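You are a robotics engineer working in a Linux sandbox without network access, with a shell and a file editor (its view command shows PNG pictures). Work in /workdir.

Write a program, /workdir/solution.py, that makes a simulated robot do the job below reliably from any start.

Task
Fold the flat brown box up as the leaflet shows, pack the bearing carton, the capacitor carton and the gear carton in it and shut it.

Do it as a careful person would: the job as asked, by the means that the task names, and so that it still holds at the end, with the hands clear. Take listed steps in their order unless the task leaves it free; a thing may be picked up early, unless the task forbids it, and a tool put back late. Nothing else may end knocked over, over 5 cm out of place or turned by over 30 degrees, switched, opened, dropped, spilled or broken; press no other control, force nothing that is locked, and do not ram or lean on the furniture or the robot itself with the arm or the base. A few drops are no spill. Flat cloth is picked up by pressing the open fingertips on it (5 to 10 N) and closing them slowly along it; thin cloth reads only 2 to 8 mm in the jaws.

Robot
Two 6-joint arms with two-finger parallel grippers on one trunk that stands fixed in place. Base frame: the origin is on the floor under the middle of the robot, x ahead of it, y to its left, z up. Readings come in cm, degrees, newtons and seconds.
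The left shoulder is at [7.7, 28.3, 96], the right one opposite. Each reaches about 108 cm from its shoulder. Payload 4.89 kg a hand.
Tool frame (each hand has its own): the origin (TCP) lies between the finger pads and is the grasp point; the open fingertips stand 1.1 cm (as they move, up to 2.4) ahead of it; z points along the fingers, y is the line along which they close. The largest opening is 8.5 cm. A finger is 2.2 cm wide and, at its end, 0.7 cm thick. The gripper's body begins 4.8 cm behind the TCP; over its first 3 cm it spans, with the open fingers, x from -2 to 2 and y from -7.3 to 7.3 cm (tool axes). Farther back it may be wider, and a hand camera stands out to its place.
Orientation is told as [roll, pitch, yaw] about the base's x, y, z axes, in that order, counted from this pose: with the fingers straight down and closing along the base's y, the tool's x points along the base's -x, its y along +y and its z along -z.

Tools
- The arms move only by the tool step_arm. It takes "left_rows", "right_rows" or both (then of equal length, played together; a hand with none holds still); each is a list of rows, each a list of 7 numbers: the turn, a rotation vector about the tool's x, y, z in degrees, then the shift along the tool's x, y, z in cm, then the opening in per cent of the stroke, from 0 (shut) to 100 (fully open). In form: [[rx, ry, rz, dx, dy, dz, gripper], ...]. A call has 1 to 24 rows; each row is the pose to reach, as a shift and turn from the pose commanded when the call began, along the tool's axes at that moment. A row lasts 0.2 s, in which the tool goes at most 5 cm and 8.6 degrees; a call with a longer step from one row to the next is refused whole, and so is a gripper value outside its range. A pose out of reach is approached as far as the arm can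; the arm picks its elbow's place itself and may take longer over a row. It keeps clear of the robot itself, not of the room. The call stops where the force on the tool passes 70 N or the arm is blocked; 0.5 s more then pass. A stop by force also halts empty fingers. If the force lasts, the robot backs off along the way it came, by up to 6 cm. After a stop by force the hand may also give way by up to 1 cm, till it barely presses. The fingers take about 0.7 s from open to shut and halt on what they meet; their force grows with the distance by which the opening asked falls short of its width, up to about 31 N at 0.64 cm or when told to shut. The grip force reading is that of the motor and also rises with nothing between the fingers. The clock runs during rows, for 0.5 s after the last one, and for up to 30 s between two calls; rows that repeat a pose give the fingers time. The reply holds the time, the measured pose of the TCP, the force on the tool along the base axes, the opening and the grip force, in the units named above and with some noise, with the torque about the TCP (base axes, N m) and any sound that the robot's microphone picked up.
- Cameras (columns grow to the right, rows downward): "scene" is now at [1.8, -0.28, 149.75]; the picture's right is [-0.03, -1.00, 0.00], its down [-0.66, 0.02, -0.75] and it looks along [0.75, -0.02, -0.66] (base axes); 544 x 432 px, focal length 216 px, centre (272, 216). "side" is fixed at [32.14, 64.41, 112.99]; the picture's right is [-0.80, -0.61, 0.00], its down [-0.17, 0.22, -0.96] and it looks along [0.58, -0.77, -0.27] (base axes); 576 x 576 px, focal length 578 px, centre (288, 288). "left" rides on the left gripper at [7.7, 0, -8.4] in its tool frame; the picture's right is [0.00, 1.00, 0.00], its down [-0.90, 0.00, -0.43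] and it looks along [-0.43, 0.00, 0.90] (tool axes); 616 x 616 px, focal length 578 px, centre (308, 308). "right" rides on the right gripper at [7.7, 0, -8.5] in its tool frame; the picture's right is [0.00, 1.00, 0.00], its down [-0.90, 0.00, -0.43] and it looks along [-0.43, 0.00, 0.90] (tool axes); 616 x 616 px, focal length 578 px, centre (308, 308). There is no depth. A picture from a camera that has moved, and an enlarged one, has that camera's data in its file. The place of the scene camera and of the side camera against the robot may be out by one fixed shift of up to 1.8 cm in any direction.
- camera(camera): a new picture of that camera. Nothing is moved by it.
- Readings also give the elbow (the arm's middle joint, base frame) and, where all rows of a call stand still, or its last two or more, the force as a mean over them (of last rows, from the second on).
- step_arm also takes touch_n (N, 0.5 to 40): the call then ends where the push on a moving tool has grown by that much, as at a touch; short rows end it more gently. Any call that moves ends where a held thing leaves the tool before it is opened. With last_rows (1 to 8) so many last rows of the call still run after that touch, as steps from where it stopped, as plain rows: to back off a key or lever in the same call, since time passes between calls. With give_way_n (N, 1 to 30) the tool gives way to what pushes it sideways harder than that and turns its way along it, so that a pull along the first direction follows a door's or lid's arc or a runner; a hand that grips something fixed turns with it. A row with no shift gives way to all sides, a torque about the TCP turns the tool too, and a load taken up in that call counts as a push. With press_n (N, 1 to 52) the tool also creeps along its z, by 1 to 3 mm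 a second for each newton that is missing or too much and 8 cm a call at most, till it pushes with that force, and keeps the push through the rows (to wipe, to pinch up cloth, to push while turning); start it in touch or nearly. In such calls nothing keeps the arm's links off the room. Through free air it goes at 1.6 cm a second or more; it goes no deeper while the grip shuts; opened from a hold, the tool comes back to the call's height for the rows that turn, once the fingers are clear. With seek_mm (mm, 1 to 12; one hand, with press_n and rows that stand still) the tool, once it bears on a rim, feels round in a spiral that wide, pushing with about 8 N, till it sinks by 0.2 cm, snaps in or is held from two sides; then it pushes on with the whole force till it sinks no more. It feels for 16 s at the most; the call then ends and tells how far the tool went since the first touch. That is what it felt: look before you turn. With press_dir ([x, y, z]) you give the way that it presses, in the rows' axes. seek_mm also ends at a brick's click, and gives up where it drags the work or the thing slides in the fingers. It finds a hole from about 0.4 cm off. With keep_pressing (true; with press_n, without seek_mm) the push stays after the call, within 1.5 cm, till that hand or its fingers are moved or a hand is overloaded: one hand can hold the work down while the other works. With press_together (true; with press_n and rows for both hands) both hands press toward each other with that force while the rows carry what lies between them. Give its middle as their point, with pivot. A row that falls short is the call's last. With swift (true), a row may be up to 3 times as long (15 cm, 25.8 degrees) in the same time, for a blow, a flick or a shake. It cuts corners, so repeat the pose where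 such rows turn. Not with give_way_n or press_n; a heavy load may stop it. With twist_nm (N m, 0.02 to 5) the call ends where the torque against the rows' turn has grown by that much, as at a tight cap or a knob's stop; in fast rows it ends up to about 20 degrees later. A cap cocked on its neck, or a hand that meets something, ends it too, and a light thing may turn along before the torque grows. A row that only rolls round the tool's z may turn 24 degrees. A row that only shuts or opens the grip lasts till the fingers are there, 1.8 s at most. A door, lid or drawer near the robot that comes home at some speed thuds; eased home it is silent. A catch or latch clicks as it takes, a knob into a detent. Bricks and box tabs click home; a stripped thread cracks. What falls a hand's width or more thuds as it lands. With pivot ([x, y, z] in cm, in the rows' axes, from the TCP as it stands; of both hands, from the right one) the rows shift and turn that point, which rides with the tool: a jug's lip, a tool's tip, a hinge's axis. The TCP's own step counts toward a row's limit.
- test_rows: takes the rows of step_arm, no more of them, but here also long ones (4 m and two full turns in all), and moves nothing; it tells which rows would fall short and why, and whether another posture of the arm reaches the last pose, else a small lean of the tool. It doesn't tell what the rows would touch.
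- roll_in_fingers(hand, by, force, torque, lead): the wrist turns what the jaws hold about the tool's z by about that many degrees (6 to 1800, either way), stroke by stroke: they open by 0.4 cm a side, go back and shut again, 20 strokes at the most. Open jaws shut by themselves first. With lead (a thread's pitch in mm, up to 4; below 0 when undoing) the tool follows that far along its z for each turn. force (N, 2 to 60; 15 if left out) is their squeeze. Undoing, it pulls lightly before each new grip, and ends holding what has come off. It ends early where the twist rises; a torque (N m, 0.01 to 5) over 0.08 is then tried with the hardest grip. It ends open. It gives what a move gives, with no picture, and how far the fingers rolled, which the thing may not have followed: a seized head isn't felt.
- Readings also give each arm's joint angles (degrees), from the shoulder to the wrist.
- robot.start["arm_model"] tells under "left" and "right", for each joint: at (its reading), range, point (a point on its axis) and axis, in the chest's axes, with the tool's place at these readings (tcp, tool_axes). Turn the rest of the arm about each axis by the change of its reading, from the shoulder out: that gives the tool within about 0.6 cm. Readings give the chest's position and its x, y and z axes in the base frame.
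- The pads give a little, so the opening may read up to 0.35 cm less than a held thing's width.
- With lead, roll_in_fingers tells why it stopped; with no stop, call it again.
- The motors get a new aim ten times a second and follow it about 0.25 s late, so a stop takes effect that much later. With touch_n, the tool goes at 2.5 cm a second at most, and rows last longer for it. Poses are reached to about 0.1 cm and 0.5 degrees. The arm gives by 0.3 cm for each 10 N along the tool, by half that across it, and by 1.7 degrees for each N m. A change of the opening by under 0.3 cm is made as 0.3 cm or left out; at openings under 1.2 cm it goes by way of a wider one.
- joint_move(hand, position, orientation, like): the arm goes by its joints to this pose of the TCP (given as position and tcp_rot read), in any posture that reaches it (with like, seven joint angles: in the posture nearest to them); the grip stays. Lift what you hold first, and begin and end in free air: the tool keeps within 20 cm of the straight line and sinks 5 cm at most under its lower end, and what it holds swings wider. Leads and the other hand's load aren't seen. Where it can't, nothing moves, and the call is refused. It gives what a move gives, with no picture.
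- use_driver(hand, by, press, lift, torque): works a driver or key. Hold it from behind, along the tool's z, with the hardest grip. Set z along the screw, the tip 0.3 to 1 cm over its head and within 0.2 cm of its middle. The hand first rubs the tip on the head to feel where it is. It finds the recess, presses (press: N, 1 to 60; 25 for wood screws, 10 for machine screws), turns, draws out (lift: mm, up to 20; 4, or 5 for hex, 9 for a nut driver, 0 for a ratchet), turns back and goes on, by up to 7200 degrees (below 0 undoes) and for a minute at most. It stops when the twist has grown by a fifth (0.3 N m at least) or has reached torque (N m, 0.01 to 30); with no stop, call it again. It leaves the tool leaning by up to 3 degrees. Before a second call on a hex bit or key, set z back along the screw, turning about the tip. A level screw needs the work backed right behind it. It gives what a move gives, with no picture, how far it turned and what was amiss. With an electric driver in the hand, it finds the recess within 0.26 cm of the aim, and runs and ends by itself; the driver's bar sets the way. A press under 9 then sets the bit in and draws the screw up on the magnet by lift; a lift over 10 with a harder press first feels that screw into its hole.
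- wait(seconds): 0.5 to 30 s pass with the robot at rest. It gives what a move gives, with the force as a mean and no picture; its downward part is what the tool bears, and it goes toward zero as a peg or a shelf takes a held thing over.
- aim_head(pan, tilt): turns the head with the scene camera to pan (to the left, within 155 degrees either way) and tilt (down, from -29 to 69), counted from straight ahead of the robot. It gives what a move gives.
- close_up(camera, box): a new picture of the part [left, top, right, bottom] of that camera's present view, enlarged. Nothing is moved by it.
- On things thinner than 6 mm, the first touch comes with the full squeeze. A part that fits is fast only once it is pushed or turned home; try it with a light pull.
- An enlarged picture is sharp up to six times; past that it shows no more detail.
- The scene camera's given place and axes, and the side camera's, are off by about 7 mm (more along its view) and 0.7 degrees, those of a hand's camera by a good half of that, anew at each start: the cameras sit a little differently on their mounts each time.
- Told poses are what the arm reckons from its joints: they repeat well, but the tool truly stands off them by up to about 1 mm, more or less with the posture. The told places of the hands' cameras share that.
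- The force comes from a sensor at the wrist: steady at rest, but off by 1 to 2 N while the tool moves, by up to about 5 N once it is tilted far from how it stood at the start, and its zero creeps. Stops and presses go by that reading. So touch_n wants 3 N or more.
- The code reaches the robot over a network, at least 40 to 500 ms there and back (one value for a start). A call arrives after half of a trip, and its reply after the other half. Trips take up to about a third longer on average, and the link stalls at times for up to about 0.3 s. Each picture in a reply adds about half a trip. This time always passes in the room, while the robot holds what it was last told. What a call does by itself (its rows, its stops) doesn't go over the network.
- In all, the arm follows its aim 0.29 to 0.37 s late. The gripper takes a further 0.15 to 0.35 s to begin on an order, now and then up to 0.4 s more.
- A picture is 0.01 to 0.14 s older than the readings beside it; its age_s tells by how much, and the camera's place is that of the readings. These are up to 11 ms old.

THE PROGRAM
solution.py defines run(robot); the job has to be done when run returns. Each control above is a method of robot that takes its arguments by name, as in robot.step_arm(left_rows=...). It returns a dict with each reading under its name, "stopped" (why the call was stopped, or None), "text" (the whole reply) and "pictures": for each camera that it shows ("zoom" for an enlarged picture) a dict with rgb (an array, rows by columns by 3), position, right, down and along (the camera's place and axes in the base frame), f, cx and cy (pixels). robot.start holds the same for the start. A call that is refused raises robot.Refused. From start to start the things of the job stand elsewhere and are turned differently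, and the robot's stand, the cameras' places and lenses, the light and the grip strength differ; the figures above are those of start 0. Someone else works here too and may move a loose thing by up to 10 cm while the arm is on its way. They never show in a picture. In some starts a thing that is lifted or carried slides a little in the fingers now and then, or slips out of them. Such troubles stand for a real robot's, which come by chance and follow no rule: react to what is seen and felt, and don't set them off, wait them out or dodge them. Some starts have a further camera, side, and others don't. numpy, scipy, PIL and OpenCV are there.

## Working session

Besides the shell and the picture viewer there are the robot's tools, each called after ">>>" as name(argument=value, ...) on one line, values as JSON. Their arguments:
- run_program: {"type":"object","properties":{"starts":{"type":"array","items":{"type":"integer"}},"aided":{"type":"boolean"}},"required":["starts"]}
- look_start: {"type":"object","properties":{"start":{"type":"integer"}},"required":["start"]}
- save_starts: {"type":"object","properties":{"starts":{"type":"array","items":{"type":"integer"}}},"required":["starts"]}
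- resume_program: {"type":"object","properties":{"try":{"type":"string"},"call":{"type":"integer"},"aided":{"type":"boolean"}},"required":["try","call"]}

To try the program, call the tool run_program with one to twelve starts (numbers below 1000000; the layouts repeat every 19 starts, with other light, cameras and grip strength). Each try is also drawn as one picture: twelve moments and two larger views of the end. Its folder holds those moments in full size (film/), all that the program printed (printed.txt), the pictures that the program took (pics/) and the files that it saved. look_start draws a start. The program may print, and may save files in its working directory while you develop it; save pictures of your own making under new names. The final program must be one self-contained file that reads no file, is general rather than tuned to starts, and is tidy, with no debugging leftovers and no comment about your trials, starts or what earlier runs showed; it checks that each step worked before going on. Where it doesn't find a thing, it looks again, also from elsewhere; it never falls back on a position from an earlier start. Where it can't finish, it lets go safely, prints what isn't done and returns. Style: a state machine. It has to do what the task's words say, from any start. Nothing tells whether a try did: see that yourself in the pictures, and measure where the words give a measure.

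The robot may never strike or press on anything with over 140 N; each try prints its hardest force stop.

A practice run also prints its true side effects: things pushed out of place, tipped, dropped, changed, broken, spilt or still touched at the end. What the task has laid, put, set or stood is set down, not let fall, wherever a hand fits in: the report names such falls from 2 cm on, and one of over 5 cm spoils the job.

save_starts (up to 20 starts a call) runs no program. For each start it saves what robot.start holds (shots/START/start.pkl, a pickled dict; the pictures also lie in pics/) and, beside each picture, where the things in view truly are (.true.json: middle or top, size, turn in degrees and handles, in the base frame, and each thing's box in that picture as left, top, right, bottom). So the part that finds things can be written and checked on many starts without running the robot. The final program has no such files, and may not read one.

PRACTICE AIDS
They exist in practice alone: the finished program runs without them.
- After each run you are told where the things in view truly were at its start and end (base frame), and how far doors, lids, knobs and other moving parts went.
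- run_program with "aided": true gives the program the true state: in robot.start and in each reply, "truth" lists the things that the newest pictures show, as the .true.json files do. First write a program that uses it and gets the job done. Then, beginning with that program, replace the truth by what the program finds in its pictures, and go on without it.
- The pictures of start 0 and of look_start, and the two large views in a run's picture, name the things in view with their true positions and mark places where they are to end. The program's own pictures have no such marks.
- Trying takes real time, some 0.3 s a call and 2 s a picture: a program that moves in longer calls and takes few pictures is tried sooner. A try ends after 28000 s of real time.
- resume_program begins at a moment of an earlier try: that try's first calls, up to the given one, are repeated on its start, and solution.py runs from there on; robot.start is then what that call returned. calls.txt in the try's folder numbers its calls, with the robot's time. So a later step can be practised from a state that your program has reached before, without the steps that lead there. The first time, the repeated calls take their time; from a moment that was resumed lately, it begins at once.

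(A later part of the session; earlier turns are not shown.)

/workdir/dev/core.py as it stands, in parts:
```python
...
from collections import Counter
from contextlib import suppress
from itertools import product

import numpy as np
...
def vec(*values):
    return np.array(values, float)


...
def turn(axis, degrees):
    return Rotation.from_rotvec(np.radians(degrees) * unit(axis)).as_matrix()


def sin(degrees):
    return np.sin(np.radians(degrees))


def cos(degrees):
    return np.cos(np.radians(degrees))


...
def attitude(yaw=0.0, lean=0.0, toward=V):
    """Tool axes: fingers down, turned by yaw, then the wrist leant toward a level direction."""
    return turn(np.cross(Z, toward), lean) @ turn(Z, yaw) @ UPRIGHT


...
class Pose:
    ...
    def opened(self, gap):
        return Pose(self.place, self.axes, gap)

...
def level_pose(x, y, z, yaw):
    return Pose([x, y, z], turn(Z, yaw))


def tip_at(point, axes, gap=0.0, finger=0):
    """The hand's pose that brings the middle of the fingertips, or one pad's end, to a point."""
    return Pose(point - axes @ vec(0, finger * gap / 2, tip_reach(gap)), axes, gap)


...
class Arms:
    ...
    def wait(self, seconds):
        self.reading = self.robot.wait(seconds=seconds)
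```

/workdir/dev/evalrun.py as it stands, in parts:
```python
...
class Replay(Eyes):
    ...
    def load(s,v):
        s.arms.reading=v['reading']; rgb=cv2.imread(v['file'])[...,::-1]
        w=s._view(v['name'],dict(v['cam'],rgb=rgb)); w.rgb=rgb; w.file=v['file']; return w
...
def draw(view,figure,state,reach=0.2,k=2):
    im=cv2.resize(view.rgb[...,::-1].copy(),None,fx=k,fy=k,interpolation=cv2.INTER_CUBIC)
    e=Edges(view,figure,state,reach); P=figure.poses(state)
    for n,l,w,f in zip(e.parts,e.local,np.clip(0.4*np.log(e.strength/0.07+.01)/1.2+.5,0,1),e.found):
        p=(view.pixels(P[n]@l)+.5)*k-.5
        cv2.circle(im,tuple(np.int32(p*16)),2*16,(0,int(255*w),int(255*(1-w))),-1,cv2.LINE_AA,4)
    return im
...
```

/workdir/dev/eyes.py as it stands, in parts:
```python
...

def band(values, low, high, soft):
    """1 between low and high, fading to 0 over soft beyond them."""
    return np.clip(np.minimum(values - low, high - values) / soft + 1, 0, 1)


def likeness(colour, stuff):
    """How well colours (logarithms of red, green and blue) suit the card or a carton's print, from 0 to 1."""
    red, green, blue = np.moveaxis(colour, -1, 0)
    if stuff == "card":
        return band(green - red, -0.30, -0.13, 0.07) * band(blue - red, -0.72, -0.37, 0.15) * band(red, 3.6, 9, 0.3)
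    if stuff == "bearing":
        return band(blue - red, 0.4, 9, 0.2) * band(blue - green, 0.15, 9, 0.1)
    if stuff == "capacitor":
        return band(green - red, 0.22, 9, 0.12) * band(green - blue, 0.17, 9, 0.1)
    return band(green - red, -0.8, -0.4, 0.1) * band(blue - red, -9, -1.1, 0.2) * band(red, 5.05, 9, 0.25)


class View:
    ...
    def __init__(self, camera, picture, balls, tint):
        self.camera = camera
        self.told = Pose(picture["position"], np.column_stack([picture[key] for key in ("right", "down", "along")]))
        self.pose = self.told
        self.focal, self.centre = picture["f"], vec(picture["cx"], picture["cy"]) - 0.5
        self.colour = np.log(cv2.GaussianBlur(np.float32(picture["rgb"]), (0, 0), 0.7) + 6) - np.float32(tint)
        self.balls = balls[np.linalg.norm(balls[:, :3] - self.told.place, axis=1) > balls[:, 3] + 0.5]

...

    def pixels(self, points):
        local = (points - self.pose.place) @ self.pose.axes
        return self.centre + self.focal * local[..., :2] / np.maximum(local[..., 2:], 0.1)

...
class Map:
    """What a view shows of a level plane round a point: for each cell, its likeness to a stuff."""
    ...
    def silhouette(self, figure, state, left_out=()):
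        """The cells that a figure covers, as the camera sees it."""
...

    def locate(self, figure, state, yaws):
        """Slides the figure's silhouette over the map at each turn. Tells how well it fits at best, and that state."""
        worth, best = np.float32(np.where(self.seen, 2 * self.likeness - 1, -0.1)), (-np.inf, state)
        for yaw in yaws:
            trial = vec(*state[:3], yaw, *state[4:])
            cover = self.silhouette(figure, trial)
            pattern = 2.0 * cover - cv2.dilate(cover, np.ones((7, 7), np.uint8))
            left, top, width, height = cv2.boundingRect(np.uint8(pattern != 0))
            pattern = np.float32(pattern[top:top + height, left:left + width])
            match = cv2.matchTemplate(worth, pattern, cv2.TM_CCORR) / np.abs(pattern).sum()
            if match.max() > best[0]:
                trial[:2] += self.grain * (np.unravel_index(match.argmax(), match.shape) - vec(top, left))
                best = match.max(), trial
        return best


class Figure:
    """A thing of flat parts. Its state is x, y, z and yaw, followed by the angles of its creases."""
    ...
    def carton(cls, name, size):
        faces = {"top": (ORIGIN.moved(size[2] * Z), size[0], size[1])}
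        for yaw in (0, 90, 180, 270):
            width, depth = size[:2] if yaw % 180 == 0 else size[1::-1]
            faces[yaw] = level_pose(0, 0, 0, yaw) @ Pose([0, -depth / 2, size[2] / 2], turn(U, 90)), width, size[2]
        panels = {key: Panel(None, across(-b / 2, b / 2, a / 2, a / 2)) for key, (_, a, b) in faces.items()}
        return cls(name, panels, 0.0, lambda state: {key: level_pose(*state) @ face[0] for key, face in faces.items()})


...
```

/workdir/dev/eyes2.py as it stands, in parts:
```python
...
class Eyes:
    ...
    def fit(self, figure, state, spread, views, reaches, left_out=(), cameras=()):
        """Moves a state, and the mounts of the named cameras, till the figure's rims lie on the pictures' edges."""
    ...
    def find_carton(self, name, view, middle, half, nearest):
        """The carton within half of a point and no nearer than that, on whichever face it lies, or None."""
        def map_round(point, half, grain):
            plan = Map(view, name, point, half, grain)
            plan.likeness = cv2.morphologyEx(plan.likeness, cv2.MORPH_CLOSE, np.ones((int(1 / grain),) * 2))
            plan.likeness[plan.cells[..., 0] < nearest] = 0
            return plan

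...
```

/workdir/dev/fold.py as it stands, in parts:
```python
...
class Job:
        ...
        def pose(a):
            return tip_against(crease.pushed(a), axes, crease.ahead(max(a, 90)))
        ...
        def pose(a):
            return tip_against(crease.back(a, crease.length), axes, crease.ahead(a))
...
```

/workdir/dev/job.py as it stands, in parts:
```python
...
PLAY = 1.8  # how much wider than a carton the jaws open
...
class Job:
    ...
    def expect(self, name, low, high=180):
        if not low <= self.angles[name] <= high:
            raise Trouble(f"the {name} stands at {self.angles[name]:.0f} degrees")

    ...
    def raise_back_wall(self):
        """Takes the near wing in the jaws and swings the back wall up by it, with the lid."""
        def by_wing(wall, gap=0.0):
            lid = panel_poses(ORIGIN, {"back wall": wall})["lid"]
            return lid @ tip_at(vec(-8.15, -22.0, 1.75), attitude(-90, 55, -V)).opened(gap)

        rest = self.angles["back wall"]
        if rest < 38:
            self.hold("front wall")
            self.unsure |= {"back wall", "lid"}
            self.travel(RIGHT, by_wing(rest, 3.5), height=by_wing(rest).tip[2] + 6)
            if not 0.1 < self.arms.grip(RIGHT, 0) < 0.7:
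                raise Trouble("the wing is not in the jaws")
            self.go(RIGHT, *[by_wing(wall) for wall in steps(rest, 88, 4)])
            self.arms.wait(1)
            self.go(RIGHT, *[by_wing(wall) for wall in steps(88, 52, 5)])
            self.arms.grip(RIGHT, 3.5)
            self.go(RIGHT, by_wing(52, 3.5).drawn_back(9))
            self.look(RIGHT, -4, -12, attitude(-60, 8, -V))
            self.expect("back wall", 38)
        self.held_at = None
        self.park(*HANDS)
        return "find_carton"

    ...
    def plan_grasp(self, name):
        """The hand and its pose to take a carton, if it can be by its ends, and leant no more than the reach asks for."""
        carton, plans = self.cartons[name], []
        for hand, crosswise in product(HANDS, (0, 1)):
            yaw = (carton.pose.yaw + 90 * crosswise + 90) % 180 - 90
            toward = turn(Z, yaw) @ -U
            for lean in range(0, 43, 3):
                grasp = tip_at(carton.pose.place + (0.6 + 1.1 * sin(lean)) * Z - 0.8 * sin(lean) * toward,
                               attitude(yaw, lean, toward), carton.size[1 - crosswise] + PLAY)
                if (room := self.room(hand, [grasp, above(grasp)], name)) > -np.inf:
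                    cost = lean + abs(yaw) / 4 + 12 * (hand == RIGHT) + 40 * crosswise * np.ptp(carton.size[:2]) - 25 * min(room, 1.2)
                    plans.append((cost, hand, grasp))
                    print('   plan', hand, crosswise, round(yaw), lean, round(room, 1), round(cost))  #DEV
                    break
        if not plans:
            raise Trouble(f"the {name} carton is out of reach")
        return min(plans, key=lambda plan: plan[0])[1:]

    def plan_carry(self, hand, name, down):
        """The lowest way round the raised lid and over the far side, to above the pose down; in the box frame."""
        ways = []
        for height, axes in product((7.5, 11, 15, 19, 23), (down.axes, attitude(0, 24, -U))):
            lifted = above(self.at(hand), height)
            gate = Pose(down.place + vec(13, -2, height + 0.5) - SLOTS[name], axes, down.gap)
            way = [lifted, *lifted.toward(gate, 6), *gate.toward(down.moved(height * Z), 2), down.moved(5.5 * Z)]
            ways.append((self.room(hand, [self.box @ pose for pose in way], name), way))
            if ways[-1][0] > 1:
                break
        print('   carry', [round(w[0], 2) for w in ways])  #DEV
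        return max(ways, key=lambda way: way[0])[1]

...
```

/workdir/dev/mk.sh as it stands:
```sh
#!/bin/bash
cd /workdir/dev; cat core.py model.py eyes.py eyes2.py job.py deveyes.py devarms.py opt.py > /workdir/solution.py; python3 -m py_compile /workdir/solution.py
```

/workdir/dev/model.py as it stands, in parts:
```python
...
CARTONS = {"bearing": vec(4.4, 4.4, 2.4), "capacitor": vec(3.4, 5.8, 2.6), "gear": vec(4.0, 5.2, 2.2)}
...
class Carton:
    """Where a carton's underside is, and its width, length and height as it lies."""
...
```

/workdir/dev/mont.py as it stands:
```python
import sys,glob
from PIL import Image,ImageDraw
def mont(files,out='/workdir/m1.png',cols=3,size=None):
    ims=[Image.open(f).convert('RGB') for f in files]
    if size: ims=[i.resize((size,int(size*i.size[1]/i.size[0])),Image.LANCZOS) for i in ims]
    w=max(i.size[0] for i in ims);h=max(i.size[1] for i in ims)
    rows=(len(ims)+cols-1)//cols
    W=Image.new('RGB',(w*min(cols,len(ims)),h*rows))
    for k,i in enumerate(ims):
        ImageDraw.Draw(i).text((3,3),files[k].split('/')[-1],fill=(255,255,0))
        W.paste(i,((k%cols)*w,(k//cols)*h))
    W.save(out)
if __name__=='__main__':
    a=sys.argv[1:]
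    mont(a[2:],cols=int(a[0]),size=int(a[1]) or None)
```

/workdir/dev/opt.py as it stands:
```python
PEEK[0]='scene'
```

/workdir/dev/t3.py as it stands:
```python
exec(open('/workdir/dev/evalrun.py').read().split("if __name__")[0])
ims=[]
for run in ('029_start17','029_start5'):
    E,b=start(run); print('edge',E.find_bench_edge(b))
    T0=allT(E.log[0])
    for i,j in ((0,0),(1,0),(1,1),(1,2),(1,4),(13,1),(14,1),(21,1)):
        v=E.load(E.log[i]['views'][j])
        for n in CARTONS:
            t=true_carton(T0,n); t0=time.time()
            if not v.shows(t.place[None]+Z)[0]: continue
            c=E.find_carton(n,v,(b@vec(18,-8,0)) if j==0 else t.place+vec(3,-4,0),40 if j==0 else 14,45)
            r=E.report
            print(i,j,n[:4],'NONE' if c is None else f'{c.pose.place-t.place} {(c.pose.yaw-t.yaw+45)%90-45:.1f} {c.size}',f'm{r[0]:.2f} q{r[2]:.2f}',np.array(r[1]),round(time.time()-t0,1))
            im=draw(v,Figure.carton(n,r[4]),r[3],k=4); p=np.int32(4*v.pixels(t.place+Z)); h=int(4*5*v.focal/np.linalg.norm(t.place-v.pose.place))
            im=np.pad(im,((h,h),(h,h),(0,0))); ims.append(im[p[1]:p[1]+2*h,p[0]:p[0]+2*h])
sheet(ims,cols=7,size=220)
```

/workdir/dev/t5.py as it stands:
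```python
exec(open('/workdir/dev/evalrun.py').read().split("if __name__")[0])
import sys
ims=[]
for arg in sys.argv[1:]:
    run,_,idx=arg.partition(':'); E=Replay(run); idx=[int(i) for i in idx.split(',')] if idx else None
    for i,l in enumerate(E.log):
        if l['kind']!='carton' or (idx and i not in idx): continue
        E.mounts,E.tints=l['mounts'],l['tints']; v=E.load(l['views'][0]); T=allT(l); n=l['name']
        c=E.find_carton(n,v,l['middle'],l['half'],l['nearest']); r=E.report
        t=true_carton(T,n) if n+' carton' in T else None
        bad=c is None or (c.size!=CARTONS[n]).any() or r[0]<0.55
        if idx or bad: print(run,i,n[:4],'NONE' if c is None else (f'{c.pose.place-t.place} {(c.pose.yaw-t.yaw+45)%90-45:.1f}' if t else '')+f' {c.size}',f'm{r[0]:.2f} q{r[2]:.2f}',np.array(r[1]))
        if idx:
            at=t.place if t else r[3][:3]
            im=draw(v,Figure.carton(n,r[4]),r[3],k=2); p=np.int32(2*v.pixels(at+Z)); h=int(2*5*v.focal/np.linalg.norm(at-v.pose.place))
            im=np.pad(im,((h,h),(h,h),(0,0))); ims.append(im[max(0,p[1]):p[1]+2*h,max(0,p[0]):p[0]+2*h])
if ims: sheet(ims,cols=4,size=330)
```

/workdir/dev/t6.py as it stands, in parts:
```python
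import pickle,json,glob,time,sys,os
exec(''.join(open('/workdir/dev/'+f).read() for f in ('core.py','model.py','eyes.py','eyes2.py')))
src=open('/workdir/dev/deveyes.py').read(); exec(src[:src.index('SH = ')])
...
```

```bash
cd /workdir/dev; python3 - <<'E'
def edit(f,*pairs):
    s=open(f).read()
    for a,b in pairs:
        assert s.count(a)==1,(f,a,s.count(a))
        s=s.replace(a,b)
    open(f,'w').write(s)
edit('eyes.py',
('''        return band(blue - red, 0.4, 9, 0.2) * band(blue - green, 0.15, 9, 0.1)''','''        return band(blue - red, 0.3, 9, 0.2) * band(blue - green, 0.15, 9, 0.1)'''),
('''        return band(green - red, 0.22, 9, 0.12) * band(green - blue, 0.17, 9, 0.1)
    return band(green - red, -0.8, -0.4, 0.1) * band(blue - red, -9, -1.1, 0.2) * band(red, 5.05, 9, 0.25)''',
'''        return band(green - red, 0.15, 9, 0.12) * band(green - blue, 0.14, 9, 0.1)
    wood = band(green - red, -0.8, -0.33, 0.1) * band(blue - red, -9, -0.95, 0.2)
    return wood if stuff == "bench" else wood * band(red, BENCH_SHADE + 0.38, 9, 0.2)'''),
('''def band(values''','''BENCH_SHADE = 4.7  # the gear carton has the bench's hue, so pictures of cartons are scaled to show the bench this bright


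def band(values'''),
('''"""How well colours (logarithms of red, green and blue) suit the card or a carton's print, from 0 to 1."""''','''"""How well colours (logarithms of red, green and blue) suit the card, the bench or a carton, from 0 to 1."""'''),
('''        self.colour = np.log(cv2.GaussianBlur(np.float32(picture["rgb"]), (0, 0), 0.7) + 6) - np.float32(tint)
''','''        self.rgb, self.tint = np.ascontiguousarray(picture["rgb"], np.uint8), np.float32(tint)
        self.colour = np.log(cv2.GaussianBlur(np.float32(self.rgb), (0, 0), 0.7) + 6) - self.tint
'''),
('''    def pixels(self''','''    def without_print(self, point):
        """A copy in which the lettering on things near a point is wiped out, and the bench has its usual shade."""
        plain = copy(self)
        size = 2 * int(0.5 * self.focal / np.linalg.norm(point - self.pose.place)) + 1
        plain.colour = np.log(np.float32(cv2.medianBlur(self.rgb, size)) + 6) - self.tint
        bench = likeness(plain.colour, "bench") > 0.5
        if bench.mean() > 0.05:
            plain.colour += BENCH_SHADE - np.median(plain.colour[bench, 0])
        return plain

    def pixels(self'''),
('''    def locate(self, figure, state, yaws):
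        """Slides the figure's silhouette over the map at each turn. Tells how well it fits at best, and that state."""''',
'''    def locate(self, figure, state, yaws, shaded=()):
        """Slides the silhouette over the map at each turn, not minding shaded parts. Tells the best fit and its state."""'''),
('''            pattern = 2.0 * cover - cv2.dilate(cover, np.ones((7, 7), np.uint8))''','''            pattern = 1.0 * cover + self.silhouette(figure, trial, shaded) - cv2.dilate(cover, np.ones((7, 7), np.uint8))'''),
('''        for yaw in (0, 90, 180, 270):
            width''','''        for yaw in FLANKS:
            width'''),
('''BENCH_SHADE = 4.7''','''FLANKS = 0, 90, 180, 270  # a carton's upright faces, by their turn
BENCH_SHADE = 4.7'''),
)
edit('core.py',('from contextlib import suppress\n','from contextlib import suppress\nfrom copy import copy\n'))
s=open('eyes2.py').read(); a=s.index('        def map_round(')
s=s[:a]+'''        def locate(figure, point, half, grain, step):
            plan = Map(view, name, point, half, grain)
            plan.likeness[plan.cells[..., 0] < nearest] = 0
            return plan.locate(figure, vec(*point, 0), range(-90, 90, step), FLANKS)

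        view, fits = view.without_print(middle), []
        match, rough = locate(Figure.carton(name, CARTONS[name]), middle, half, 0.33, 15)
        for turns in range(3):
            size = np.roll(CARTONS[name], turns)
            size[:2].sort()
            figure = Figure.carton(name, size)
            state = self.fit(figure, locate(figure, rough[:3], 9, 0.2, 6)[1], vec(1, 1, 0.3, 8), [view], (0.7, 0.4, 0.25, 0.2))
            parts, scores = self.scores(figure, state, [view])
            top = scores[parts == "top"]
            fits.append((scores.sum() + np.minimum(top, 0).sum() + 3 * (turns == 0), (top > 0).sum() / len(figure.panels["top"].rim), state, size))
        _, outlined, state, size = max(fits, key=lambda fit: fit[0])
        self.report = match, [round(fit[0], 1) for fit in fits], outlined, state, size  #DEV
        if match < 0.35 or outlined < 0.7:
            return None
        symmetry = 90 if size[0] == size[1] else 180
        return Carton(level_pose(*state[:3], (state[3] + symmetry / 2) % symmetry - symmetry / 2), size)
'''
open('eyes2.py','w').write(s)
edit('t5.py',("bad=c is None or (c.size!=CARTONS[n]).any() or r[0]<0.55","bad=c is None or r[1][0]<max(r[1][1:])+5 or r[0]<0.6 or r[2]<0.85 or (t and (np.abs(c.pose.place-t.place).max()>0.3 or abs((c.pose.yaw-t.yaw+45)%90-45)>3))"))
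E
time python3 t5.py 031_start18 031_start0 031_start4 031_start13
```

```text
031_start18 29 capa [-0.03 -0.13  0.02] -0.3 [3.4 5.8 2.6] m0.97 q1.00 [16.4 -4.6 12. ]
031_start18 34 capa [-0.02 -0.12  0.01] -0.7 [3.4 5.8 2.6] m0.97 q1.00 [16.7 -4.  12. ]
031_start18 38 capa [ 0.   -0.12  0.01] -0.7 [3.4 5.8 2.6] m0.96 q1.00 [16.2 -4.6 11.8]
031_start18 42 capa [-0.04 -0.11  0.01] -0.2 [3.4 5.8 2.6] m0.97 q1.00 [17.4 -4.3 13. ]
031_start18 46 capa [-0.05 -0.1   0.02] -0.3 [3.4 5.8 2.6] m0.96 q1.00 [16.  -3.8 11.4]
031_start18 50 capa [-0.01 -0.09  0.01] -0.5 [3.4 5.8 2.6] m0.92 q1.00 [16.5 -4.8 11.6]
031_start18 54 capa [ 0.01 -0.13  0.01] -0.5 [3.4 5.8 2.6] m0.98 q1.00 [16.2 -4.4 11.6]
031_start18 59 capa [-0.01 -0.06 -0.01] -1.7 [3.4 5.8 2.6] m0.84 q0.88 [3.3 1.1 1.6]
031_start18 64 capa NONE m0.87 q0.59 [ 5.9 -1.   6.4]
031_start18 65 gear [ 0.08 -0.08  0.  ] 0.1 [4.  5.2 2.2] m0.91 q1.00 [ 9.6 -6.   6.4]
031_start0 30 gear [-0.25  0.   -0.05] -4.0 [4.  5.2 2.2] m0.87 q1.00 [ 7.3 -7.2 -8.2]
031_start0 35 gear [-0.27  0.01 -0.05] -3.1 [4.  5.2 2.2] m0.90 q1.00 [ 8.8 -8.1 -7.7]
031_start0 39 capa [-0.27  0.08 -0.03] -0.7 [2.6 5.8 3.4] m0.82 q0.77 [2.7 1.1 2.9]
031_start0 40 gear [-0.24 -0.   -0.05] -4.0 [4.  5.2 2.2] m0.88 q1.00 [ 7.3 -7.5 -8. ]
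031_start0 44 capa [-0.02  0.04 -0.01] -0.2 [3.4 5.8 2.6] m0.87 q0.96 [ 6.9 -1.3  3.4]
031_start4 39 capa [-0.24  0.04 -0.02] -1.7 [3.4 5.8 2.6] m0.86 q1.00 [ 5.4 -1.9  2.1]
031_start4 43 gear [-0.31 -0.07 -0.03] 0.9 [4.  5.2 2.2] m0.89 q1.00 [10.9 -6.3 -5.1]
031_start4 47 capa [-0.12  0.05 -0.01] 1.1 [3.4 5.8 2.6] m0.89 q0.92 [ 6.6 -3.6  3.5]
031_start13 39 capa [-0.08  0.01  0.03] 1.3 [3.4 5.8 2.6] m0.87 q0.92 [ 7.3 -3.4  4.1]
real	0m17.847s
user	0m17.033s
sys	0m0.472s
```

```bash
cd /workdir/dev; python3 - <<'E'
s=open('t5.py').read()
s=s.replace("im=draw(v,Figure","v=v.without_print(l['middle']); v.rgb=np.uint8(np.clip(np.exp(v.colour)-6,0,255)); im=draw(v,Figure")
open('t5.py','w').write(s)
E
python3 t5.py 031_start18:59,64,65,36 031_start0:30,39,41,45
```

```text
031_start18 36 capa [-0.08 -0.08 -0.05] -0.2 [3.4 5.8 2.6] m0.95 q1.00 [17.7 -1.1  7.1]
031_start18 59 capa [-0.01 -0.06 -0.01] -1.7 [3.4 5.8 2.6] m0.84 q0.88 [3.3 1.1 1.6]
031_start18 64 capa NONE m0.87 q0.59 [ 5.9 -1.   6.4]
031_start18 65 gear [ 0.08 -0.08  0.  ] 0.1 [4.  5.2 2.2] m0.91 q1.00 [ 9.6 -6.   6.4]
031_start0 30 gear [-0.25  0.   -0.05] -4.0 [4.  5.2 2.2] m0.87 q1.00 [ 7.3 -7.2 -8.2]
031_start0 39 capa [-0.27  0.08 -0.03] -0.7 [2.6 5.8 3.4] m0.82 q0.77 [2.7 1.1 2.9]
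031_start0 41 gear [-0.05  0.11 -0.1 ] -1.3 [4.  5.2 2.2] m0.80 q1.00 [ 9.6 -2.7 -7.7]
031_start0 45 gear [-0.08  0.06 -0.02] 0.3 [4.  5.2 2.2] m0.86 q1.00 [11.7 -6.1  3.8]
```

View /workdir/m1.png

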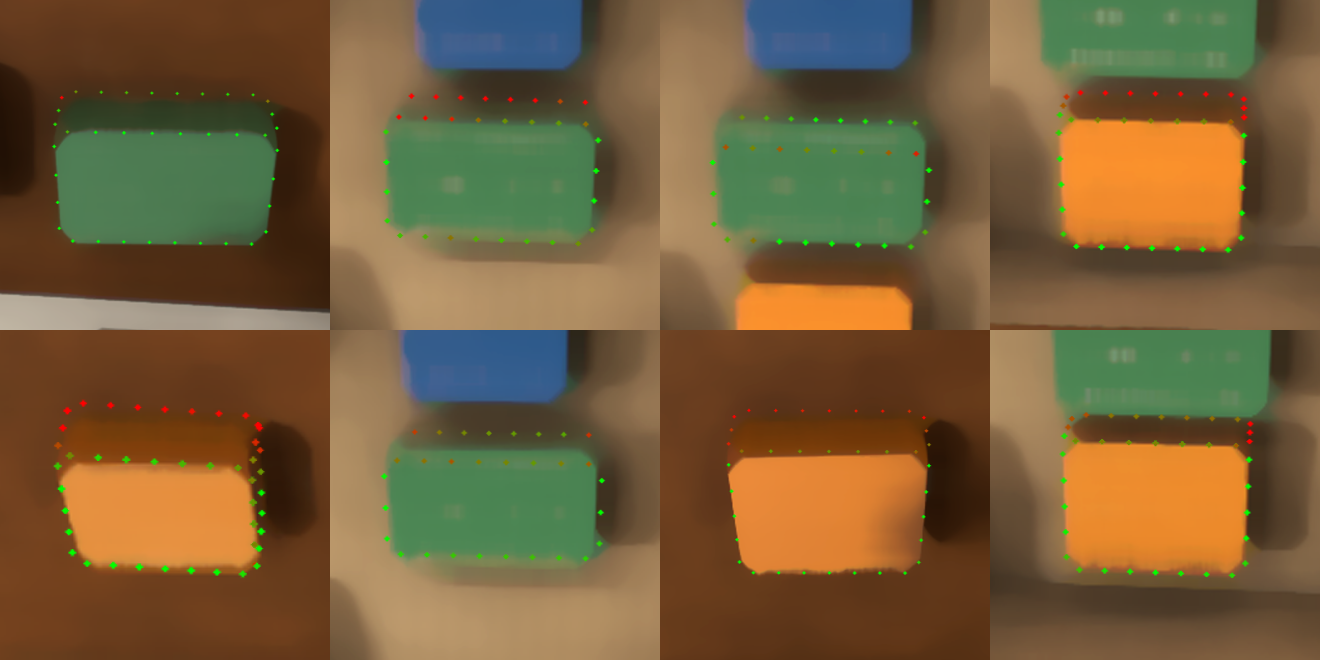

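```bash
cd /workdir/dev; cat > ed.py <<'E'
def edit(f,*pairs):
    s=open('/workdir/dev/'+f).read()
    for a,b in pairs:
        assert s.count(a)==1,(f,a,s.count(a))
        s=s.replace(a,b)
    open('/workdir/dev/'+f,'w').write(s)
E
python3 - <<'E'
from ed import edit
edit('eyes.py',
('''    def without_print(self, point):
        """A copy in which the lettering on things near a point is wiped out, and the bench has its usual shade."""''','''    def without_print(self, point, dark):
        """A copy with the dark or the light lettering near a point wiped out, and with the bench at its usual shade."""'''),
('''        size = 2 * int(0.5 * self.focal / np.linalg.norm(point - self.pose.place)) + 1
        plain.colour = np.log(np.float32(cv2.medianBlur(self.rgb, size)) + 6) - self.tint
''','''        size = 2 * int(0.3 * self.focal / np.linalg.norm(point - self.pose.place)) + 1
        plain.colour = cv2.morphologyEx(self.colour, cv2.MORPH_CLOSE if dark else cv2.MORPH_OPEN, np.ones((size, size)))
'''),
('''        self.rgb, self.tint = np.ascontiguousarray(picture["rgb"], np.uint8), np.float32(tint)
        self.colour = np.log(cv2.GaussianBlur(np.float32(self.rgb), (0, 0), 0.7) + 6) - self.tint
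''','''        self.colour = np.log(cv2.GaussianBlur(np.float32(picture["rgb"]), (0, 0), 0.7) + 6) - np.float32(tint)
'''))
edit('eyes2.py',('view.without_print(middle)','view.without_print(middle, dark=name == "gear")'))
edit('t5.py',("v.without_print(l['middle'])","v.without_print(l['middle'],n=='gear')"))
E
python3 t5.py 031_start18 031_start0 031_start4 031_start13;  python3 t5.py 031_start18:59,64,65,36 031_start0:30,39,41,45
```

```text
031_start18 59 capa [ 0.07 -0.05 -0.03] -0.9 [3.4 5.8 2.6] m0.90 q1.00 [ 9.9 -3.7  6. ]
031_start18 64 capa [ 0.08 -0.07 -0.02] -0.9 [3.4 5.8 2.6] m0.90 q1.00 [10.  -4.5  6.1]
031_start18 65 gear [ 0.05 -0.09 -0.01] -0.0 [2.2 5.2 4. ] m0.94 q0.75 [10.9 -1.3 11.4]
031_start0 39 capa [-0.03  0.02 -0.03] -0.5 [3.4 5.8 2.6] m0.90 q1.00 [ 9.4 -3.9  5. ]
031_start0 44 capa [ 0.01  0.04 -0.03] -0.5 [3.4 5.8 2.6] m0.91 q1.00 [ 9.9 -4.1  5.4]
031_start0 45 gear [-0.08  0.04 -0.02] 0.8 [4.  5.2 2.2] m0.88 q1.00 [12.6 -2.1  8.3]
031_start4 48 gear [-0.06 -0.01 -0.  ] 0.9 [4.  5.2 2.2] m0.87 q1.00 [10.6 -2.1  8.5]
031_start13 45 gear [-0.08 -0.02  0.04] -0.4 [4.  5.2 2.2] m0.87 q1.00 [14.  -0.3 11.4]
031_start18 36 capa [ 0.01 -0.07 -0.06] -0.1 [3.4 5.8 2.6] m0.97 q1.00 [23.3 -0.9  9.5]
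031_start18 59 capa [ 0.07 -0.05 -0.03] -0.9 [3.4 5.8 2.6] m0.90 q1.00 [ 9.9 -3.7  6. ]
031_start18 64 capa [ 0.08 -0.07 -0.02] -0.9 [3.4 5.8 2.6] m0.90 q1.00 [10.  -4.5  6.1]
031_start18 65 gear [ 0.05 -0.09 -0.01] -0.0 [2.2 5.2 4. ] m0.94 q0.75 [10.9 -1.3 11.4]
031_start0 30 gear [-0.17  0.03 -0.03] -0.1 [4.  5.2 2.2] m0.92 q1.00 [ 9.8 -7.9 -7.2]
031_start0 39 capa [-0.03  0.02 -0.03] -0.5 [3.4 5.8 2.6] m0.90 q1.00 [ 9.4 -3.9  5. ]
031_start0 41 gear [ 0.01  0.09 -0.03] 0.4 [4.  5.2 2.2] m0.86 q1.00 [11.   0.9 -1.6]
031_start0 45 gear [-0.08  0.04 -0.02] 0.8 [4.  5.2 2.2] m0.88 q1.00 [12.6 -2.1  8.3]
```

View /workdir/m1.png

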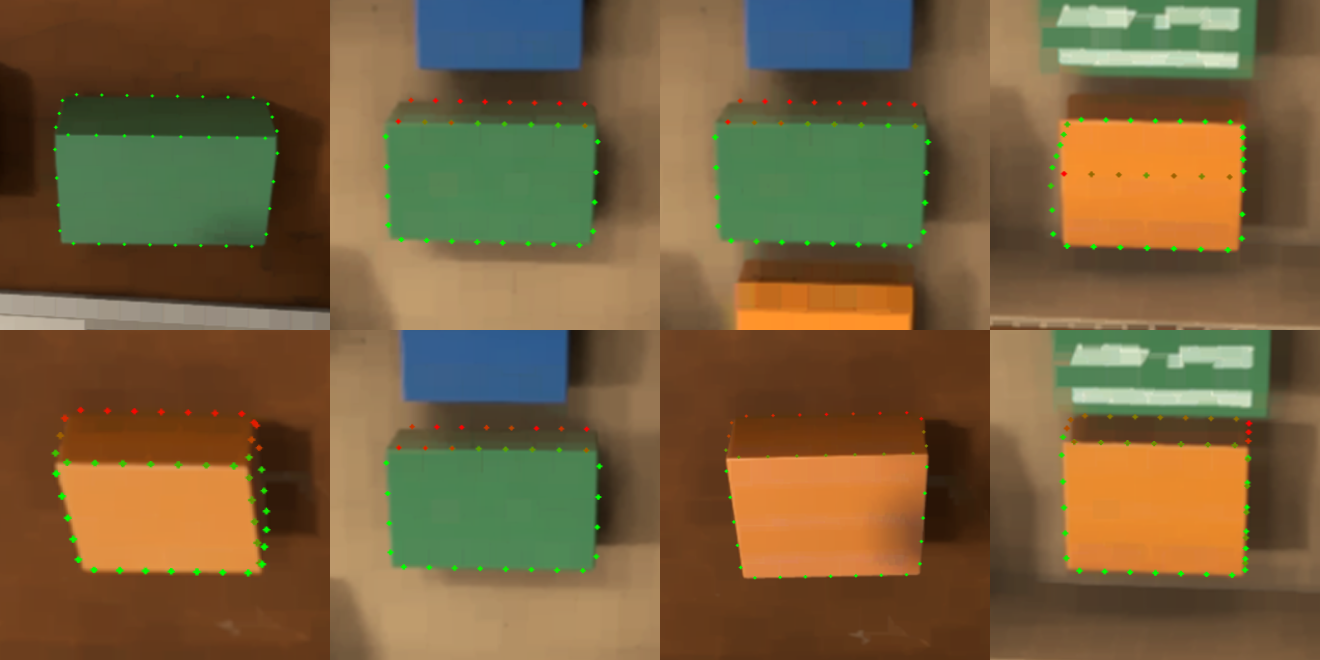

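```bash
cd /workdir/dev; python3 - <<'E'
from ed import edit
edit('eyes2.py',('''            fits.append((scores.sum() + np.minimum(top, 0).sum() + 3 * (turns == 0), (top > 0).sum() / len(figure.panels["top"].rim), state, size))
''','''            count = len(figure.panels["top"].rim)
            fits.append((top.sum() / count + 0.08 * (turns == 0), (top > 0).sum() / count, state, size))
'''),('round(fit[0], 1) for fit in fits','round(fit[0], 2) for fit in fits'))
edit('t5.py',('max(r[1][1:])+5','max(r[1][1:])+0.2'))
E
python3 t5.py 031_start18 031_start0 031_start4 031_start13; sed -i 's/(1,0),(1,1),(1,2),(1,4),(13,1),(14,1),(21,1)/(1,1),(1,2),(1,4),(13,1),(14,1),(21,1)/; s/((0,0),/(/' t3.py; python3 t3.py | grep -v "^ " | cut -c1-150
```

```text
031_start18 33 bear [ 0.03 -0.05  0.02] 0.0 [4.4 4.4 2.4] m0.95 q1.00 [0.36 0.17 0.17]
031_start18 58 bear [ 0.04 -0.    0.02] 0.1 [4.4 4.4 2.4] m0.94 q1.00 [0.36 0.17 0.17]
031_start0 41 gear [ 0.01  0.09 -0.03] 0.4 [4.  5.2 2.2] m0.86 q1.00 [0.36 0.18 0.07]
031_start13 41 gear [ 0.1  -0.01  0.03] -0.2 [4.  5.2 2.2] m0.86 q1.00 [0.36 0.19 0.03]
find [-0.85 -1.83  1.1 ] -0.49 0.6
calib [ 0.06  0.06 -0.2 ] -0.09 0.9
settle [0.02 0.07 0.03] -0.10
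edge 63.02397821608503
1 1 bear NONE m0.71 q0.54 [0.15 0.13 0.13] 0.2
1 1 capa [-0.15  0.08 -0.03] 0.4 [3.4 5.8 2.6] m0.95 q0.96 [0.32 0.02 0.07] 0.2
1 1 gear [-0.32  0.32 -0.01] -0.3 [4.  5.2 2.2] m0.95 q1.00 [0.29 0.09 0.1 ] 0.2
1 2 bear [-0.2  -0.37  0.04] -1.2 [4.4 4.4 2.4] m0.96 q0.96 [0.28 0.07 0.07] 0.2
1 2 capa [-0.15 -0.26 -0.01] -0.0 [3.4 5.8 2.6] m0.95 q1.00 [ 0.28 -0.07  0.09] 0.2
1 2 gear [-0.25 -0.13 -0.01] -0.4 [4.  5.2 2.2] m0.95 q1.00 [0.34 0.06 0.02] 0.2
13 1 capa NONE m0.67 q0.58 [ 0.17 -0.03  0.01] 0.2
13 1 gear NONE m0.61 q0.62 [ 0.26  0.12 -0.04] 0.2
21 1 capa NONE m0.76 q0.62 [0.14 0.11 0.07] 0.2
find [-0.11 -0.21  1.01] -0.67 0.6
calib [-0.05 -0.01  0.14]  0.04 0.9
settle [-0.04 -0.02  0.03]  0.04
edge 42.92956443481881
1 1 gear [-0.13  0.08  0.02] 0.9 [4.  5.2 2.2] m0.71 q0.75 [0.28 0.11 0.09] 0.2
1 2 capa [-0.26 -0.28  0.05] -1.5 [3.4 5.8 2.6] m0.95 q0.96 [0.26 0.09 0.08] 0.2
1 2 gear [-0.24 -0.09  0.01] 0.3 [4.  5.2 2.2] m0.96 q1.00 [0.33 0.05 0.1 ] 0.2
```

```bash
cd /workdir/dev; python3 - <<'E'
from ed import edit
edit('job.py',
('''        if rest < 38:
''','''        if rest < 25:
'''),
('''            self.arms.wait(1)
''','''            self.arms.wait(25)
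'''),
('self.expect("back wall", 38)','self.expect("back wall", 25)'),
('''                grasp = tip_at(carton.pose.place + (0.6 + 1.1 * sin(lean)) * Z - 0.8 * sin(lean) * toward,
                               attitude(yaw, lean, toward), carton.size[1 - crosswise] + PLAY)
''','''                grasp = tip_at(carton.pose.place + (0.45 + 1.1 * sin(lean)) * Z - 0.8 * sin(lean) * toward,
                               attitude(yaw, lean, toward), width).opened(width + PLAY)
'''),
('''            toward = turn(Z, yaw) @ -U
''','''            toward, width = turn(Z, yaw) @ -U, carton.size[1 - crosswise]
'''),
('product((7.5, 11, 15, 19, 23)','product((8.5, 11, 15, 19, 23)'))
E
cat >> devarms.py <<'E'
_print = print
_LOG = []
def print(*a, **k):
    if not _LOG: _LOG.append(open('log.txt', 'w', buffering=1))
    _print(*a, **k, file=_LOG[0])
    if a and isinstance(a[0], str) and a[0].startswith(('Trouble', 'Not done', 'The box')): _print(*a, **k)
E
./mk.sh; ls /workdir/runs/00*/pics/*zoom* | head -5; ls /workdir/*.png /workdir/dev/*.png 2>/dev/null; ls /workdir/runs/001*/ /workdir/runs/001*/pics
```

```text
/workdir/runs/002_start0/pics/001_zoom.json
/workdir/runs/002_start0/pics/001_zoom.png
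/workdir/runs/002_start0/pics/002_zoom.json
/workdir/runs/002_start0/pics/002_zoom.png
/workdir/runs/002_start0/pics/003_zoom.json
/workdir/m1.png
/workdir/m2.png
/workdir/r_002_left.png
/workdir/r_009_right.pngls: cannot access '/workdir/runs/001*/': No such file or directory
ls: cannot access '/workdir/runs/001*/pics': No such file or directory
```

```bash
cd /workdir; python3 dev/mont.py 3 420 runs/002_start0/pics/00[1-3]_zoom.png
```

```text
(no output)
```

View /workdir/m1.png

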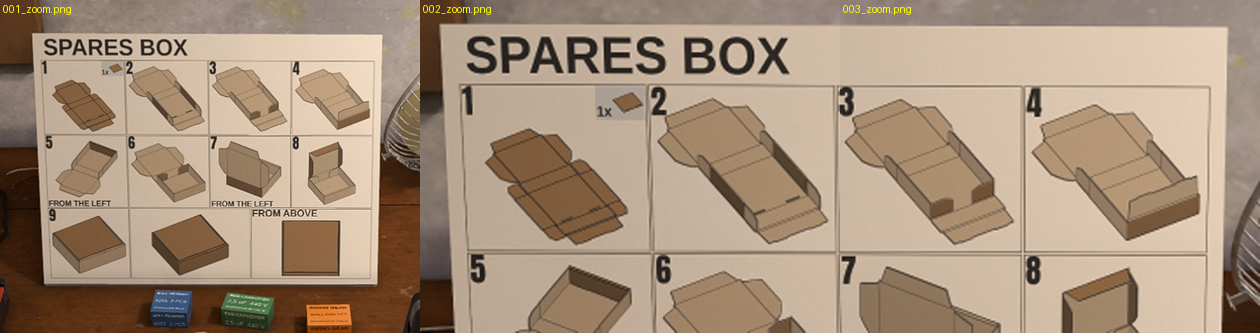

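```bash
cd /workdir; python3 - <<'E'
import json,numpy as np,cv2
from scipy.optimize import least_squares
c=json.load(open('runs/002_start0/pics/001_zoom.json')); im=cv2.imread('runs/002_start0/pics/001_zoom.png'); k=im.shape[1]/420
px=np.array([(32,34),(382,35),(377,285),(43,284)])*k
def proj(P):
    d=P-np.array(c['position']); z=d@c['along']; return np.c_[c['cx']+c['f']*(d@c['right'])/z,c['cy']+c['f']*(d@c['down'])/z]
def f(p):
    x,y,w,h,t=p; top=np.array([x+h*np.sin(t),0,76+h*np.cos(t)]); b=np.array([x,0,76.])
    return (proj(np.array([top+[0,y+w/2,0],top+[0,y-w/2,0],b+[0,y-w/2,0],b+[0,y+w/2,0]]))-px).ravel()
r=least_squares(f,[106,0,35,28,0.2]); print(r.x,np.degrees(r.x[4]),r.fun.round(1))
E
```

```text
[110.33622607   6.7829025   43.10946274  30.75405978   0.55069676] 31.55260030001026 [-1.5  2.9 -3.1 -2.9  3.1 -3.9  1.6  3.8]
```

>>> run_program(starts=[1,2,3,5,6,7,8,9,10,11], aided=true)

```text
start 1: the program ran to its end; ended at 927 s after 360 calls; force stops 0; side effects: none; picture: runs/033_start1/film.png
truly, at the start (base frame, cm): flat brown box middle [73.5, -5.6, 76.1], turned -174.0 degrees; bearing carton middle [95.7, 12.7, 77.2], turned -75.0 degrees; flat brown box inside top [73.6, -5.8, 76.3], turned -174.0 degrees; capacitor carton middle [95.7, -0.4, 77.3], turned -107.0 degrees; gear carton middle [93.1, -9.1, 77.1], turned -71.0 degrees; flat brown box lid flap middle [76.7, -35.7, 76.1], turned to 0.0 degrees (shut 90.0, open 0.0); flat brown box right lid wing middle [65.8, -27.5, 76.1], turned to 0.0 degrees (shut 90.0, open 0.0); flat brown box lid middle [75.7, -26.1, 76.1], turned to 0.0 degrees (shut 90.0, open 0.0); flat brown box right front ear middle [61.4, 3.9, 76.1], turned to -0.0 degrees (shut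 90.0, open 0.0); flat brown box inner wall middle [71.9, 10.3, 76.1], turned to 0.0 degrees (shut 90.0, open 0.0); flat brown box wall top middle [72.1, 7.6, 76.1], turned to -0.0 degrees (shut 90.0, open 0.0); flat brown box front wall middle [72.4, 4.9, 76.1], turned to -0.0 degrees (shut 90.0, open 0.0); flat brown box left lid wing middle [85.7, -25.4, 76.1], turned to 0.0 degrees (shut 90.0, open 0.0); flat brown box right back ear middle [63.7, -17.2, 76.1], turned to 0.0 degrees (shut 90.0, open 0.0); flat brown box back wall middle [74.7, -16.1, 76.1], turned to -0.0 degrees (shut 90.0, open 0.0); flat brown box right side middle [62.5, -6.8, 76.1], turned to 0.0 degrees (shut 90.0, open 0.0)
truly, at the end (base frame, cm): flat brown box middle [69.7, 15.6, 76.1], turned -180.0 degrees; bearing carton middle [64.9, 15.4, 77.5], turned -90.0 degrees; flat brown box inside top [69.7, 15.4, 76.3], turned -180.0 degrees; capacitor carton middle [69.9, 15.4, 77.6], turned -90.0 degrees; gear carton middle [74.7, 15.4, 77.4], turned -90.0 degrees; flat brown box wall top middle [69.7, 23.4, 81.0], turned to 87.1 degrees (shut 90.0, open 0.0); flat brown box right front ear middle [63.9, 23.4, 78.6], turned to 89.6 degrees (shut 90.0, open 0.0); flat brown box front wall middle [69.7, 23.8, 78.6], turned to 89.4 degrees (shut 90.0, open 0.0); flat brown box inner wall middle [69.7, 23.1, 78.6], turned to 92.0 degrees (shut 90.0, open 0.0); flat brown box lid flap middle [69.7, 22.6, 78.6], turned to 85.7 degrees (shut 90.0, open 0.0); flat brown box left front ear middle [75.4, 23.4, 78.6], turned to 89.6 degrees (shut 90.0, open 0.0); flat brown box lid middle [69.7, 14.9, 80.8], turned to 93.9 degrees (shut 90.0, open 0.0); flat brown box right side middle [61.0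, 15.6, 78.6], turned to 89.4 degrees (shut 90.0, open 0.0); flat brown box right lid wing middle [61.5, 15.1, 78.9], turned to 89.8 degrees (shut 90.0, open 0.0); test block lid middle [92.3, 35.0, 79.0], turned to -0.0 degrees (shut 0.0, open 100.0); flat brown box left lid wing middle [77.9, 15.2, 78.9], turned to 90.7 degrees (shut 90.0, open 0.0)
truly, parts that move: flat brown box lid flap turns from 90 (shut) to 0 (open) degrees: 0 at the start, -0.1 to 109.2 on the way, 85.7 at the end; flat brown box right lid wing turns from 90 (shut) to 0 (open) degrees: 0 at the start, 0 to 164.8 on the way, 89.8 at the end; flat brown box lid turns from 90 (shut) to 0 (open) degrees: 0 at the start, -0.3 to 93.9 on the way, 93.9 at the end; flat brown box right front ear turns from 90 (shut) to 0 (open) degrees: -0 at the start, -27.9 to 165.1 on the way, 89.6 at the end; flat brown box inner wall turns from 90 (shut) to 0 (open) degrees: 0 at the start, 0 to 110.8 on the way, 92 at the end; flat brown box wall top turns from 90 (shut) to 0 (open) degrees: -0 at the start, -0 to 87.3 on the way, 87.1 at the end; flat brown box front wall turns from 90 (shut) to 0 (open) degrees: -0 at the start, -0 to 90.6 on the way, 89.4 at the end; flat brown box left lid wing turns from 90 (shut) to 0 (open) degrees: 0 at the start, 0 to 157.6 on the way, 90.7 at the end
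Trouble with putting the cartons in: the left arm was stopped (stopped in row 7 (left hand): the held thing left the tool; the commanded pose is now the measured one).
Trouble with putting the cartons in: the left arm was stopped (stopped in row 6 (left hand): the held thing left the tool; the commanded pose is now the measured one).
The box is folded, packed and shut.

start 2: the program ran to its end; ended at 831 s after 323 calls; force stops 0; side effects: none; picture: runs/033_start2/film.png
truly, at the start (base frame, cm): flat brown box middle [78.9, -1.1, 76.1], turned 169.0 degrees; bearing carton middle [100.7, 17.7, 77.2], turned -82.0 degrees; flat brown box inside top [78.8, -1.2, 76.3], turned 169.0 degrees; capacitor carton middle [97.7, 6.0, 77.3], turned -86.0 degrees; gear carton middle [98.4, -3.6, 77.1], turned -121.0 degrees; flat brown box right lid wing middle [65.0, -19.7, 76.1], turned to 0.0 degrees (shut 90.0, open 0.0); flat brown box lid flap middle [73.1, -30.7, 76.1], turned to 0.0 degrees (shut 90.0, open 0.0); flat brown box lid middle [75.0, -21.3, 76.1], turned to 0.0 degrees (shut 90.0, open 0.0); flat brown box right back ear middle [66.0, -9.3, 76.1], turned to 0.0 degrees (shut 90.0, open 0.0); flat brown box back wall middle [76.9, -11.4, 76.1], turned to -0.0 degrees (shut 90.0, open 0.0); flat brown box left lid wing middle [84.8, -23.5, 76.1], turned to 0.0 degrees (shut 90.0, open 0.0); flat brown box left back ear middle [87.7, -13.5, 76.1], turned to 0.0 degrees (shut 90.0, open 0.0); flat brown box right side middle [68.0, 1.0, 76.1], turned to 0.0 degrees (shut 90.0, open 0.0); test block lid middle [97.3, 40.0, 79.0], turned to -0.0 degrees (shut 0.0, open 100.0); quick-connect test block middle [98.0, 40.0,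 78.1], turned -90.0 degrees; flat brown box inner wall middle [81.9, 14.7, 76.1], turned to 0.0 degrees (shut 90.0, open 0.0)
truly, at the end (base frame, cm): flat brown box middle [73.1, 15.3, 76.1], turned 180.0 degrees; bearing carton middle [68.3, 15.1, 77.5], turned -90.0 degrees; flat brown box inside top [73.1, 15.2, 76.3], turned 180.0 degrees; capacitor carton middle [73.4, 15.2, 77.6], turned -90.0 degrees; gear carton middle [78.3, 15.2, 77.4], turned -90.0 degrees; flat brown box wall top middle [73.1, 23.2, 81.0], turned to 88.6 degrees (shut 90.0, open 0.0); flat brown box right front ear middle [67.4, 23.2, 78.6], turned to 89.6 degrees (shut 90.0, open 0.0); flat brown box front wall middle [73.1, 23.5, 78.6], turned to 89.4 degrees (shut 90.0, open 0.0); flat brown box inner wall middle [73.1, 22.8, 78.6], turned to 90.6 degrees (shut 90.0, open 0.0); flat brown box lid flap middle [73.1, 22.4, 78.3], turned to 84.8 degrees (shut 90.0, open 0.0); flat brown box left front ear middle [78.8, 23.2, 78.6], turned to 89.6 degrees (shut 90.0, open 0.0); flat brown box lid middle [73.1, 14.6, 80.6], turned to 94.9 degrees (shut 90.0, open 0.0); flat brown box right side middle [64.4, 15.4, 78.6], turned to 89.7 degrees (shut 90.0, open 0.0); flat brown box right lid wing middle [64.9, 14.9, 78.8], turned to 89.8 degrees (shut 90.0, open 0.0); flat brown box left lid wing middle [81.2, 14.9, 78.8], turned to 92.6 degrees (shut 90.0, open 0.0); flat brown box left side middle [81.7, 15.3, 78.6], turned to 89.7 degrees (shut 90.0, open 0.0)
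truly, parts that move: flat brown box right lid wing turns from 90 (shut) to 0 (open) degrees: 0 at the start, 0 to 163.5 on the way, 89.8 at the end; flat brown box lid flap turns from 90 (shut) to 0 (open) degrees: 0 at the start, 0 to 110.8 on the way, 84.8 at the end; flat brown box lid turns from 90 (shut) to 0 (open) degrees: 0 at the start, -0.3 to 94.9 on the way, 94.9 at the end; flat brown box right back ear turns from 90 (shut) to 0 (open) degrees: 0 at the start, -27.9 to 166.8 on the way, 89.5 at the end; flat brown box back wall turns from 90 (shut) to 0 (open) degrees: -0 at the start, -2 to 90.6 on the way, 87.6 at the end; flat brown box left lid wing turns from 90 (shut) to 0 (open) degrees: 0 at the start, 0 to 161.1 on the way, 92.6 at the end; flat brown box left back ear turns from 90 (shut) to 0 (open) degrees: 0 at the start, -23.1 to 163.4 on the way, 91.3 at the end; flat brown box right side turns from 90 (shut) to 0 (open) degrees: 0 at the start, 0 to 146.7 on the way, 89.7 at the end
The box is folded, packed and shut.

start 3: the program ran to its end; ended at 887 s after 338 calls; force stops 0; side effects: none; picture: runs/033_start3/film.png
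truly, at the start (base frame, cm): flat brown box middle [72.8, -3.0, 76.1], turned -174.0 degrees; bearing carton middle [95.7, 5.2, 77.2], turned -106.0 degrees; flat brown box inside top [72.8, -3.1, 76.3], turned -174.0 degrees; capacitor carton middle [95.2, -3.1, 77.3], turned -92.0 degrees; gear carton middle [92.6, -11.7, 77.1], turned -83.0 degrees; flat brown box right front ear middle [60.7, 6.6, 76.1], turned to -0.0 degrees (shut 90.0, open 0.0); flat brown box inner wall middle [71.2, 12.9, 76.1], turned to 0.0 degrees (shut 90.0, open 0.0); flat brown box wall top middle [71.4, 10.3, 76.1], turned to -0.0 degrees (shut 90.0, open 0.0); flat brown box front wall middle [71.7, 7.5, 76.1], turned to -0.0 degrees (shut 90.0, open 0.0); flat brown box lid flap middle [75.9, -33.0, 76.1], turned to 0.0 degrees (shut 90.0, open 0.0); flat brown box right lid wing middle [65.0, -24.8, 76.1], turned to 0.0 degrees (shut 90.0, open 0.0); flat brown box right side middle [61.8, -4.1, 76.1], turned to 0.0 degrees (shut 90.0, open 0.0); flat brown box lid middle [74.9, -23.5, 76.1], turned to 0.0 degrees (shut 90.0, open 0.0); flat brown box right back ear middle [62.9, -14.6, 76.1], turned to 0.0 degrees (shut 90.0, open 0.0); flat brown box left lid wing middle [85.0, -22.8, 76.1], turned to 0.0 degrees (shut 90.0, open 0.0); flat brown box back wall middle [73.9, -13.5, 76.1], turned to -0.0 degrees (shut 90.0, open 0.0)
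truly, at the end (base frame, cm): flat brown box middle [69.4, 15.4, 76.1], turned -179.0 degrees; bearing carton middle [64.5, 15.1, 77.5], turned -89.0 degrees; flat brown box inside top [69.4, 15.2, 76.3], turned -179.0 degrees; capacitor carton middle [69.6, 15.1, 77.6], turned -89.0 degrees; gear carton middle [74.6, 15.3, 77.4], turned -89.0 degrees; flat brown box wall top middle [69.2, 23.2, 81.0], turned to 86.7 degrees (shut 90.0, open 0.0); flat brown box right front ear middle [63.5, 23.1, 78.6], turned to 89.6 degrees (shut 90.0, open 0.0); flat brown box front wall middle [69.2, 23.5, 78.6], turned to 89.4 degrees (shut 90.0, open 0.0); flat brown box inner wall middle [69.3, 22.8, 78.6], turned to 92.4 degrees (shut 90.0, open 0.0); flat brown box lid flap middle [69.3, 22.4, 78.3], turned to 84.9 degrees (shut 90.0, open 0.0); flat brown box left front ear middle [75.0, 23.3, 78.6], turned to 89.6 degrees (shut 90.0, open 0.0); flat brown box lid middle [69.4, 14.7, 80.6], turned to 94.8 degrees (shut 90.0, open 0.0); flat brown box right side middle [60.7, 15.2, 78.6], turned to 89.6 degrees (shut 90.0, open 0.0); flat brown box right lid wing middle [61.2, 14.7, 78.8], turned to 89.6 degrees (shut 90.0, open 0.0); new white capacitor middle [88.1, 53.7, 76.9], turned -70.0 degrees; flat brown box left side middle [78.1, 15.5, 78.6], turned to 89.6 degrees (shut 90.0, open 0.0)
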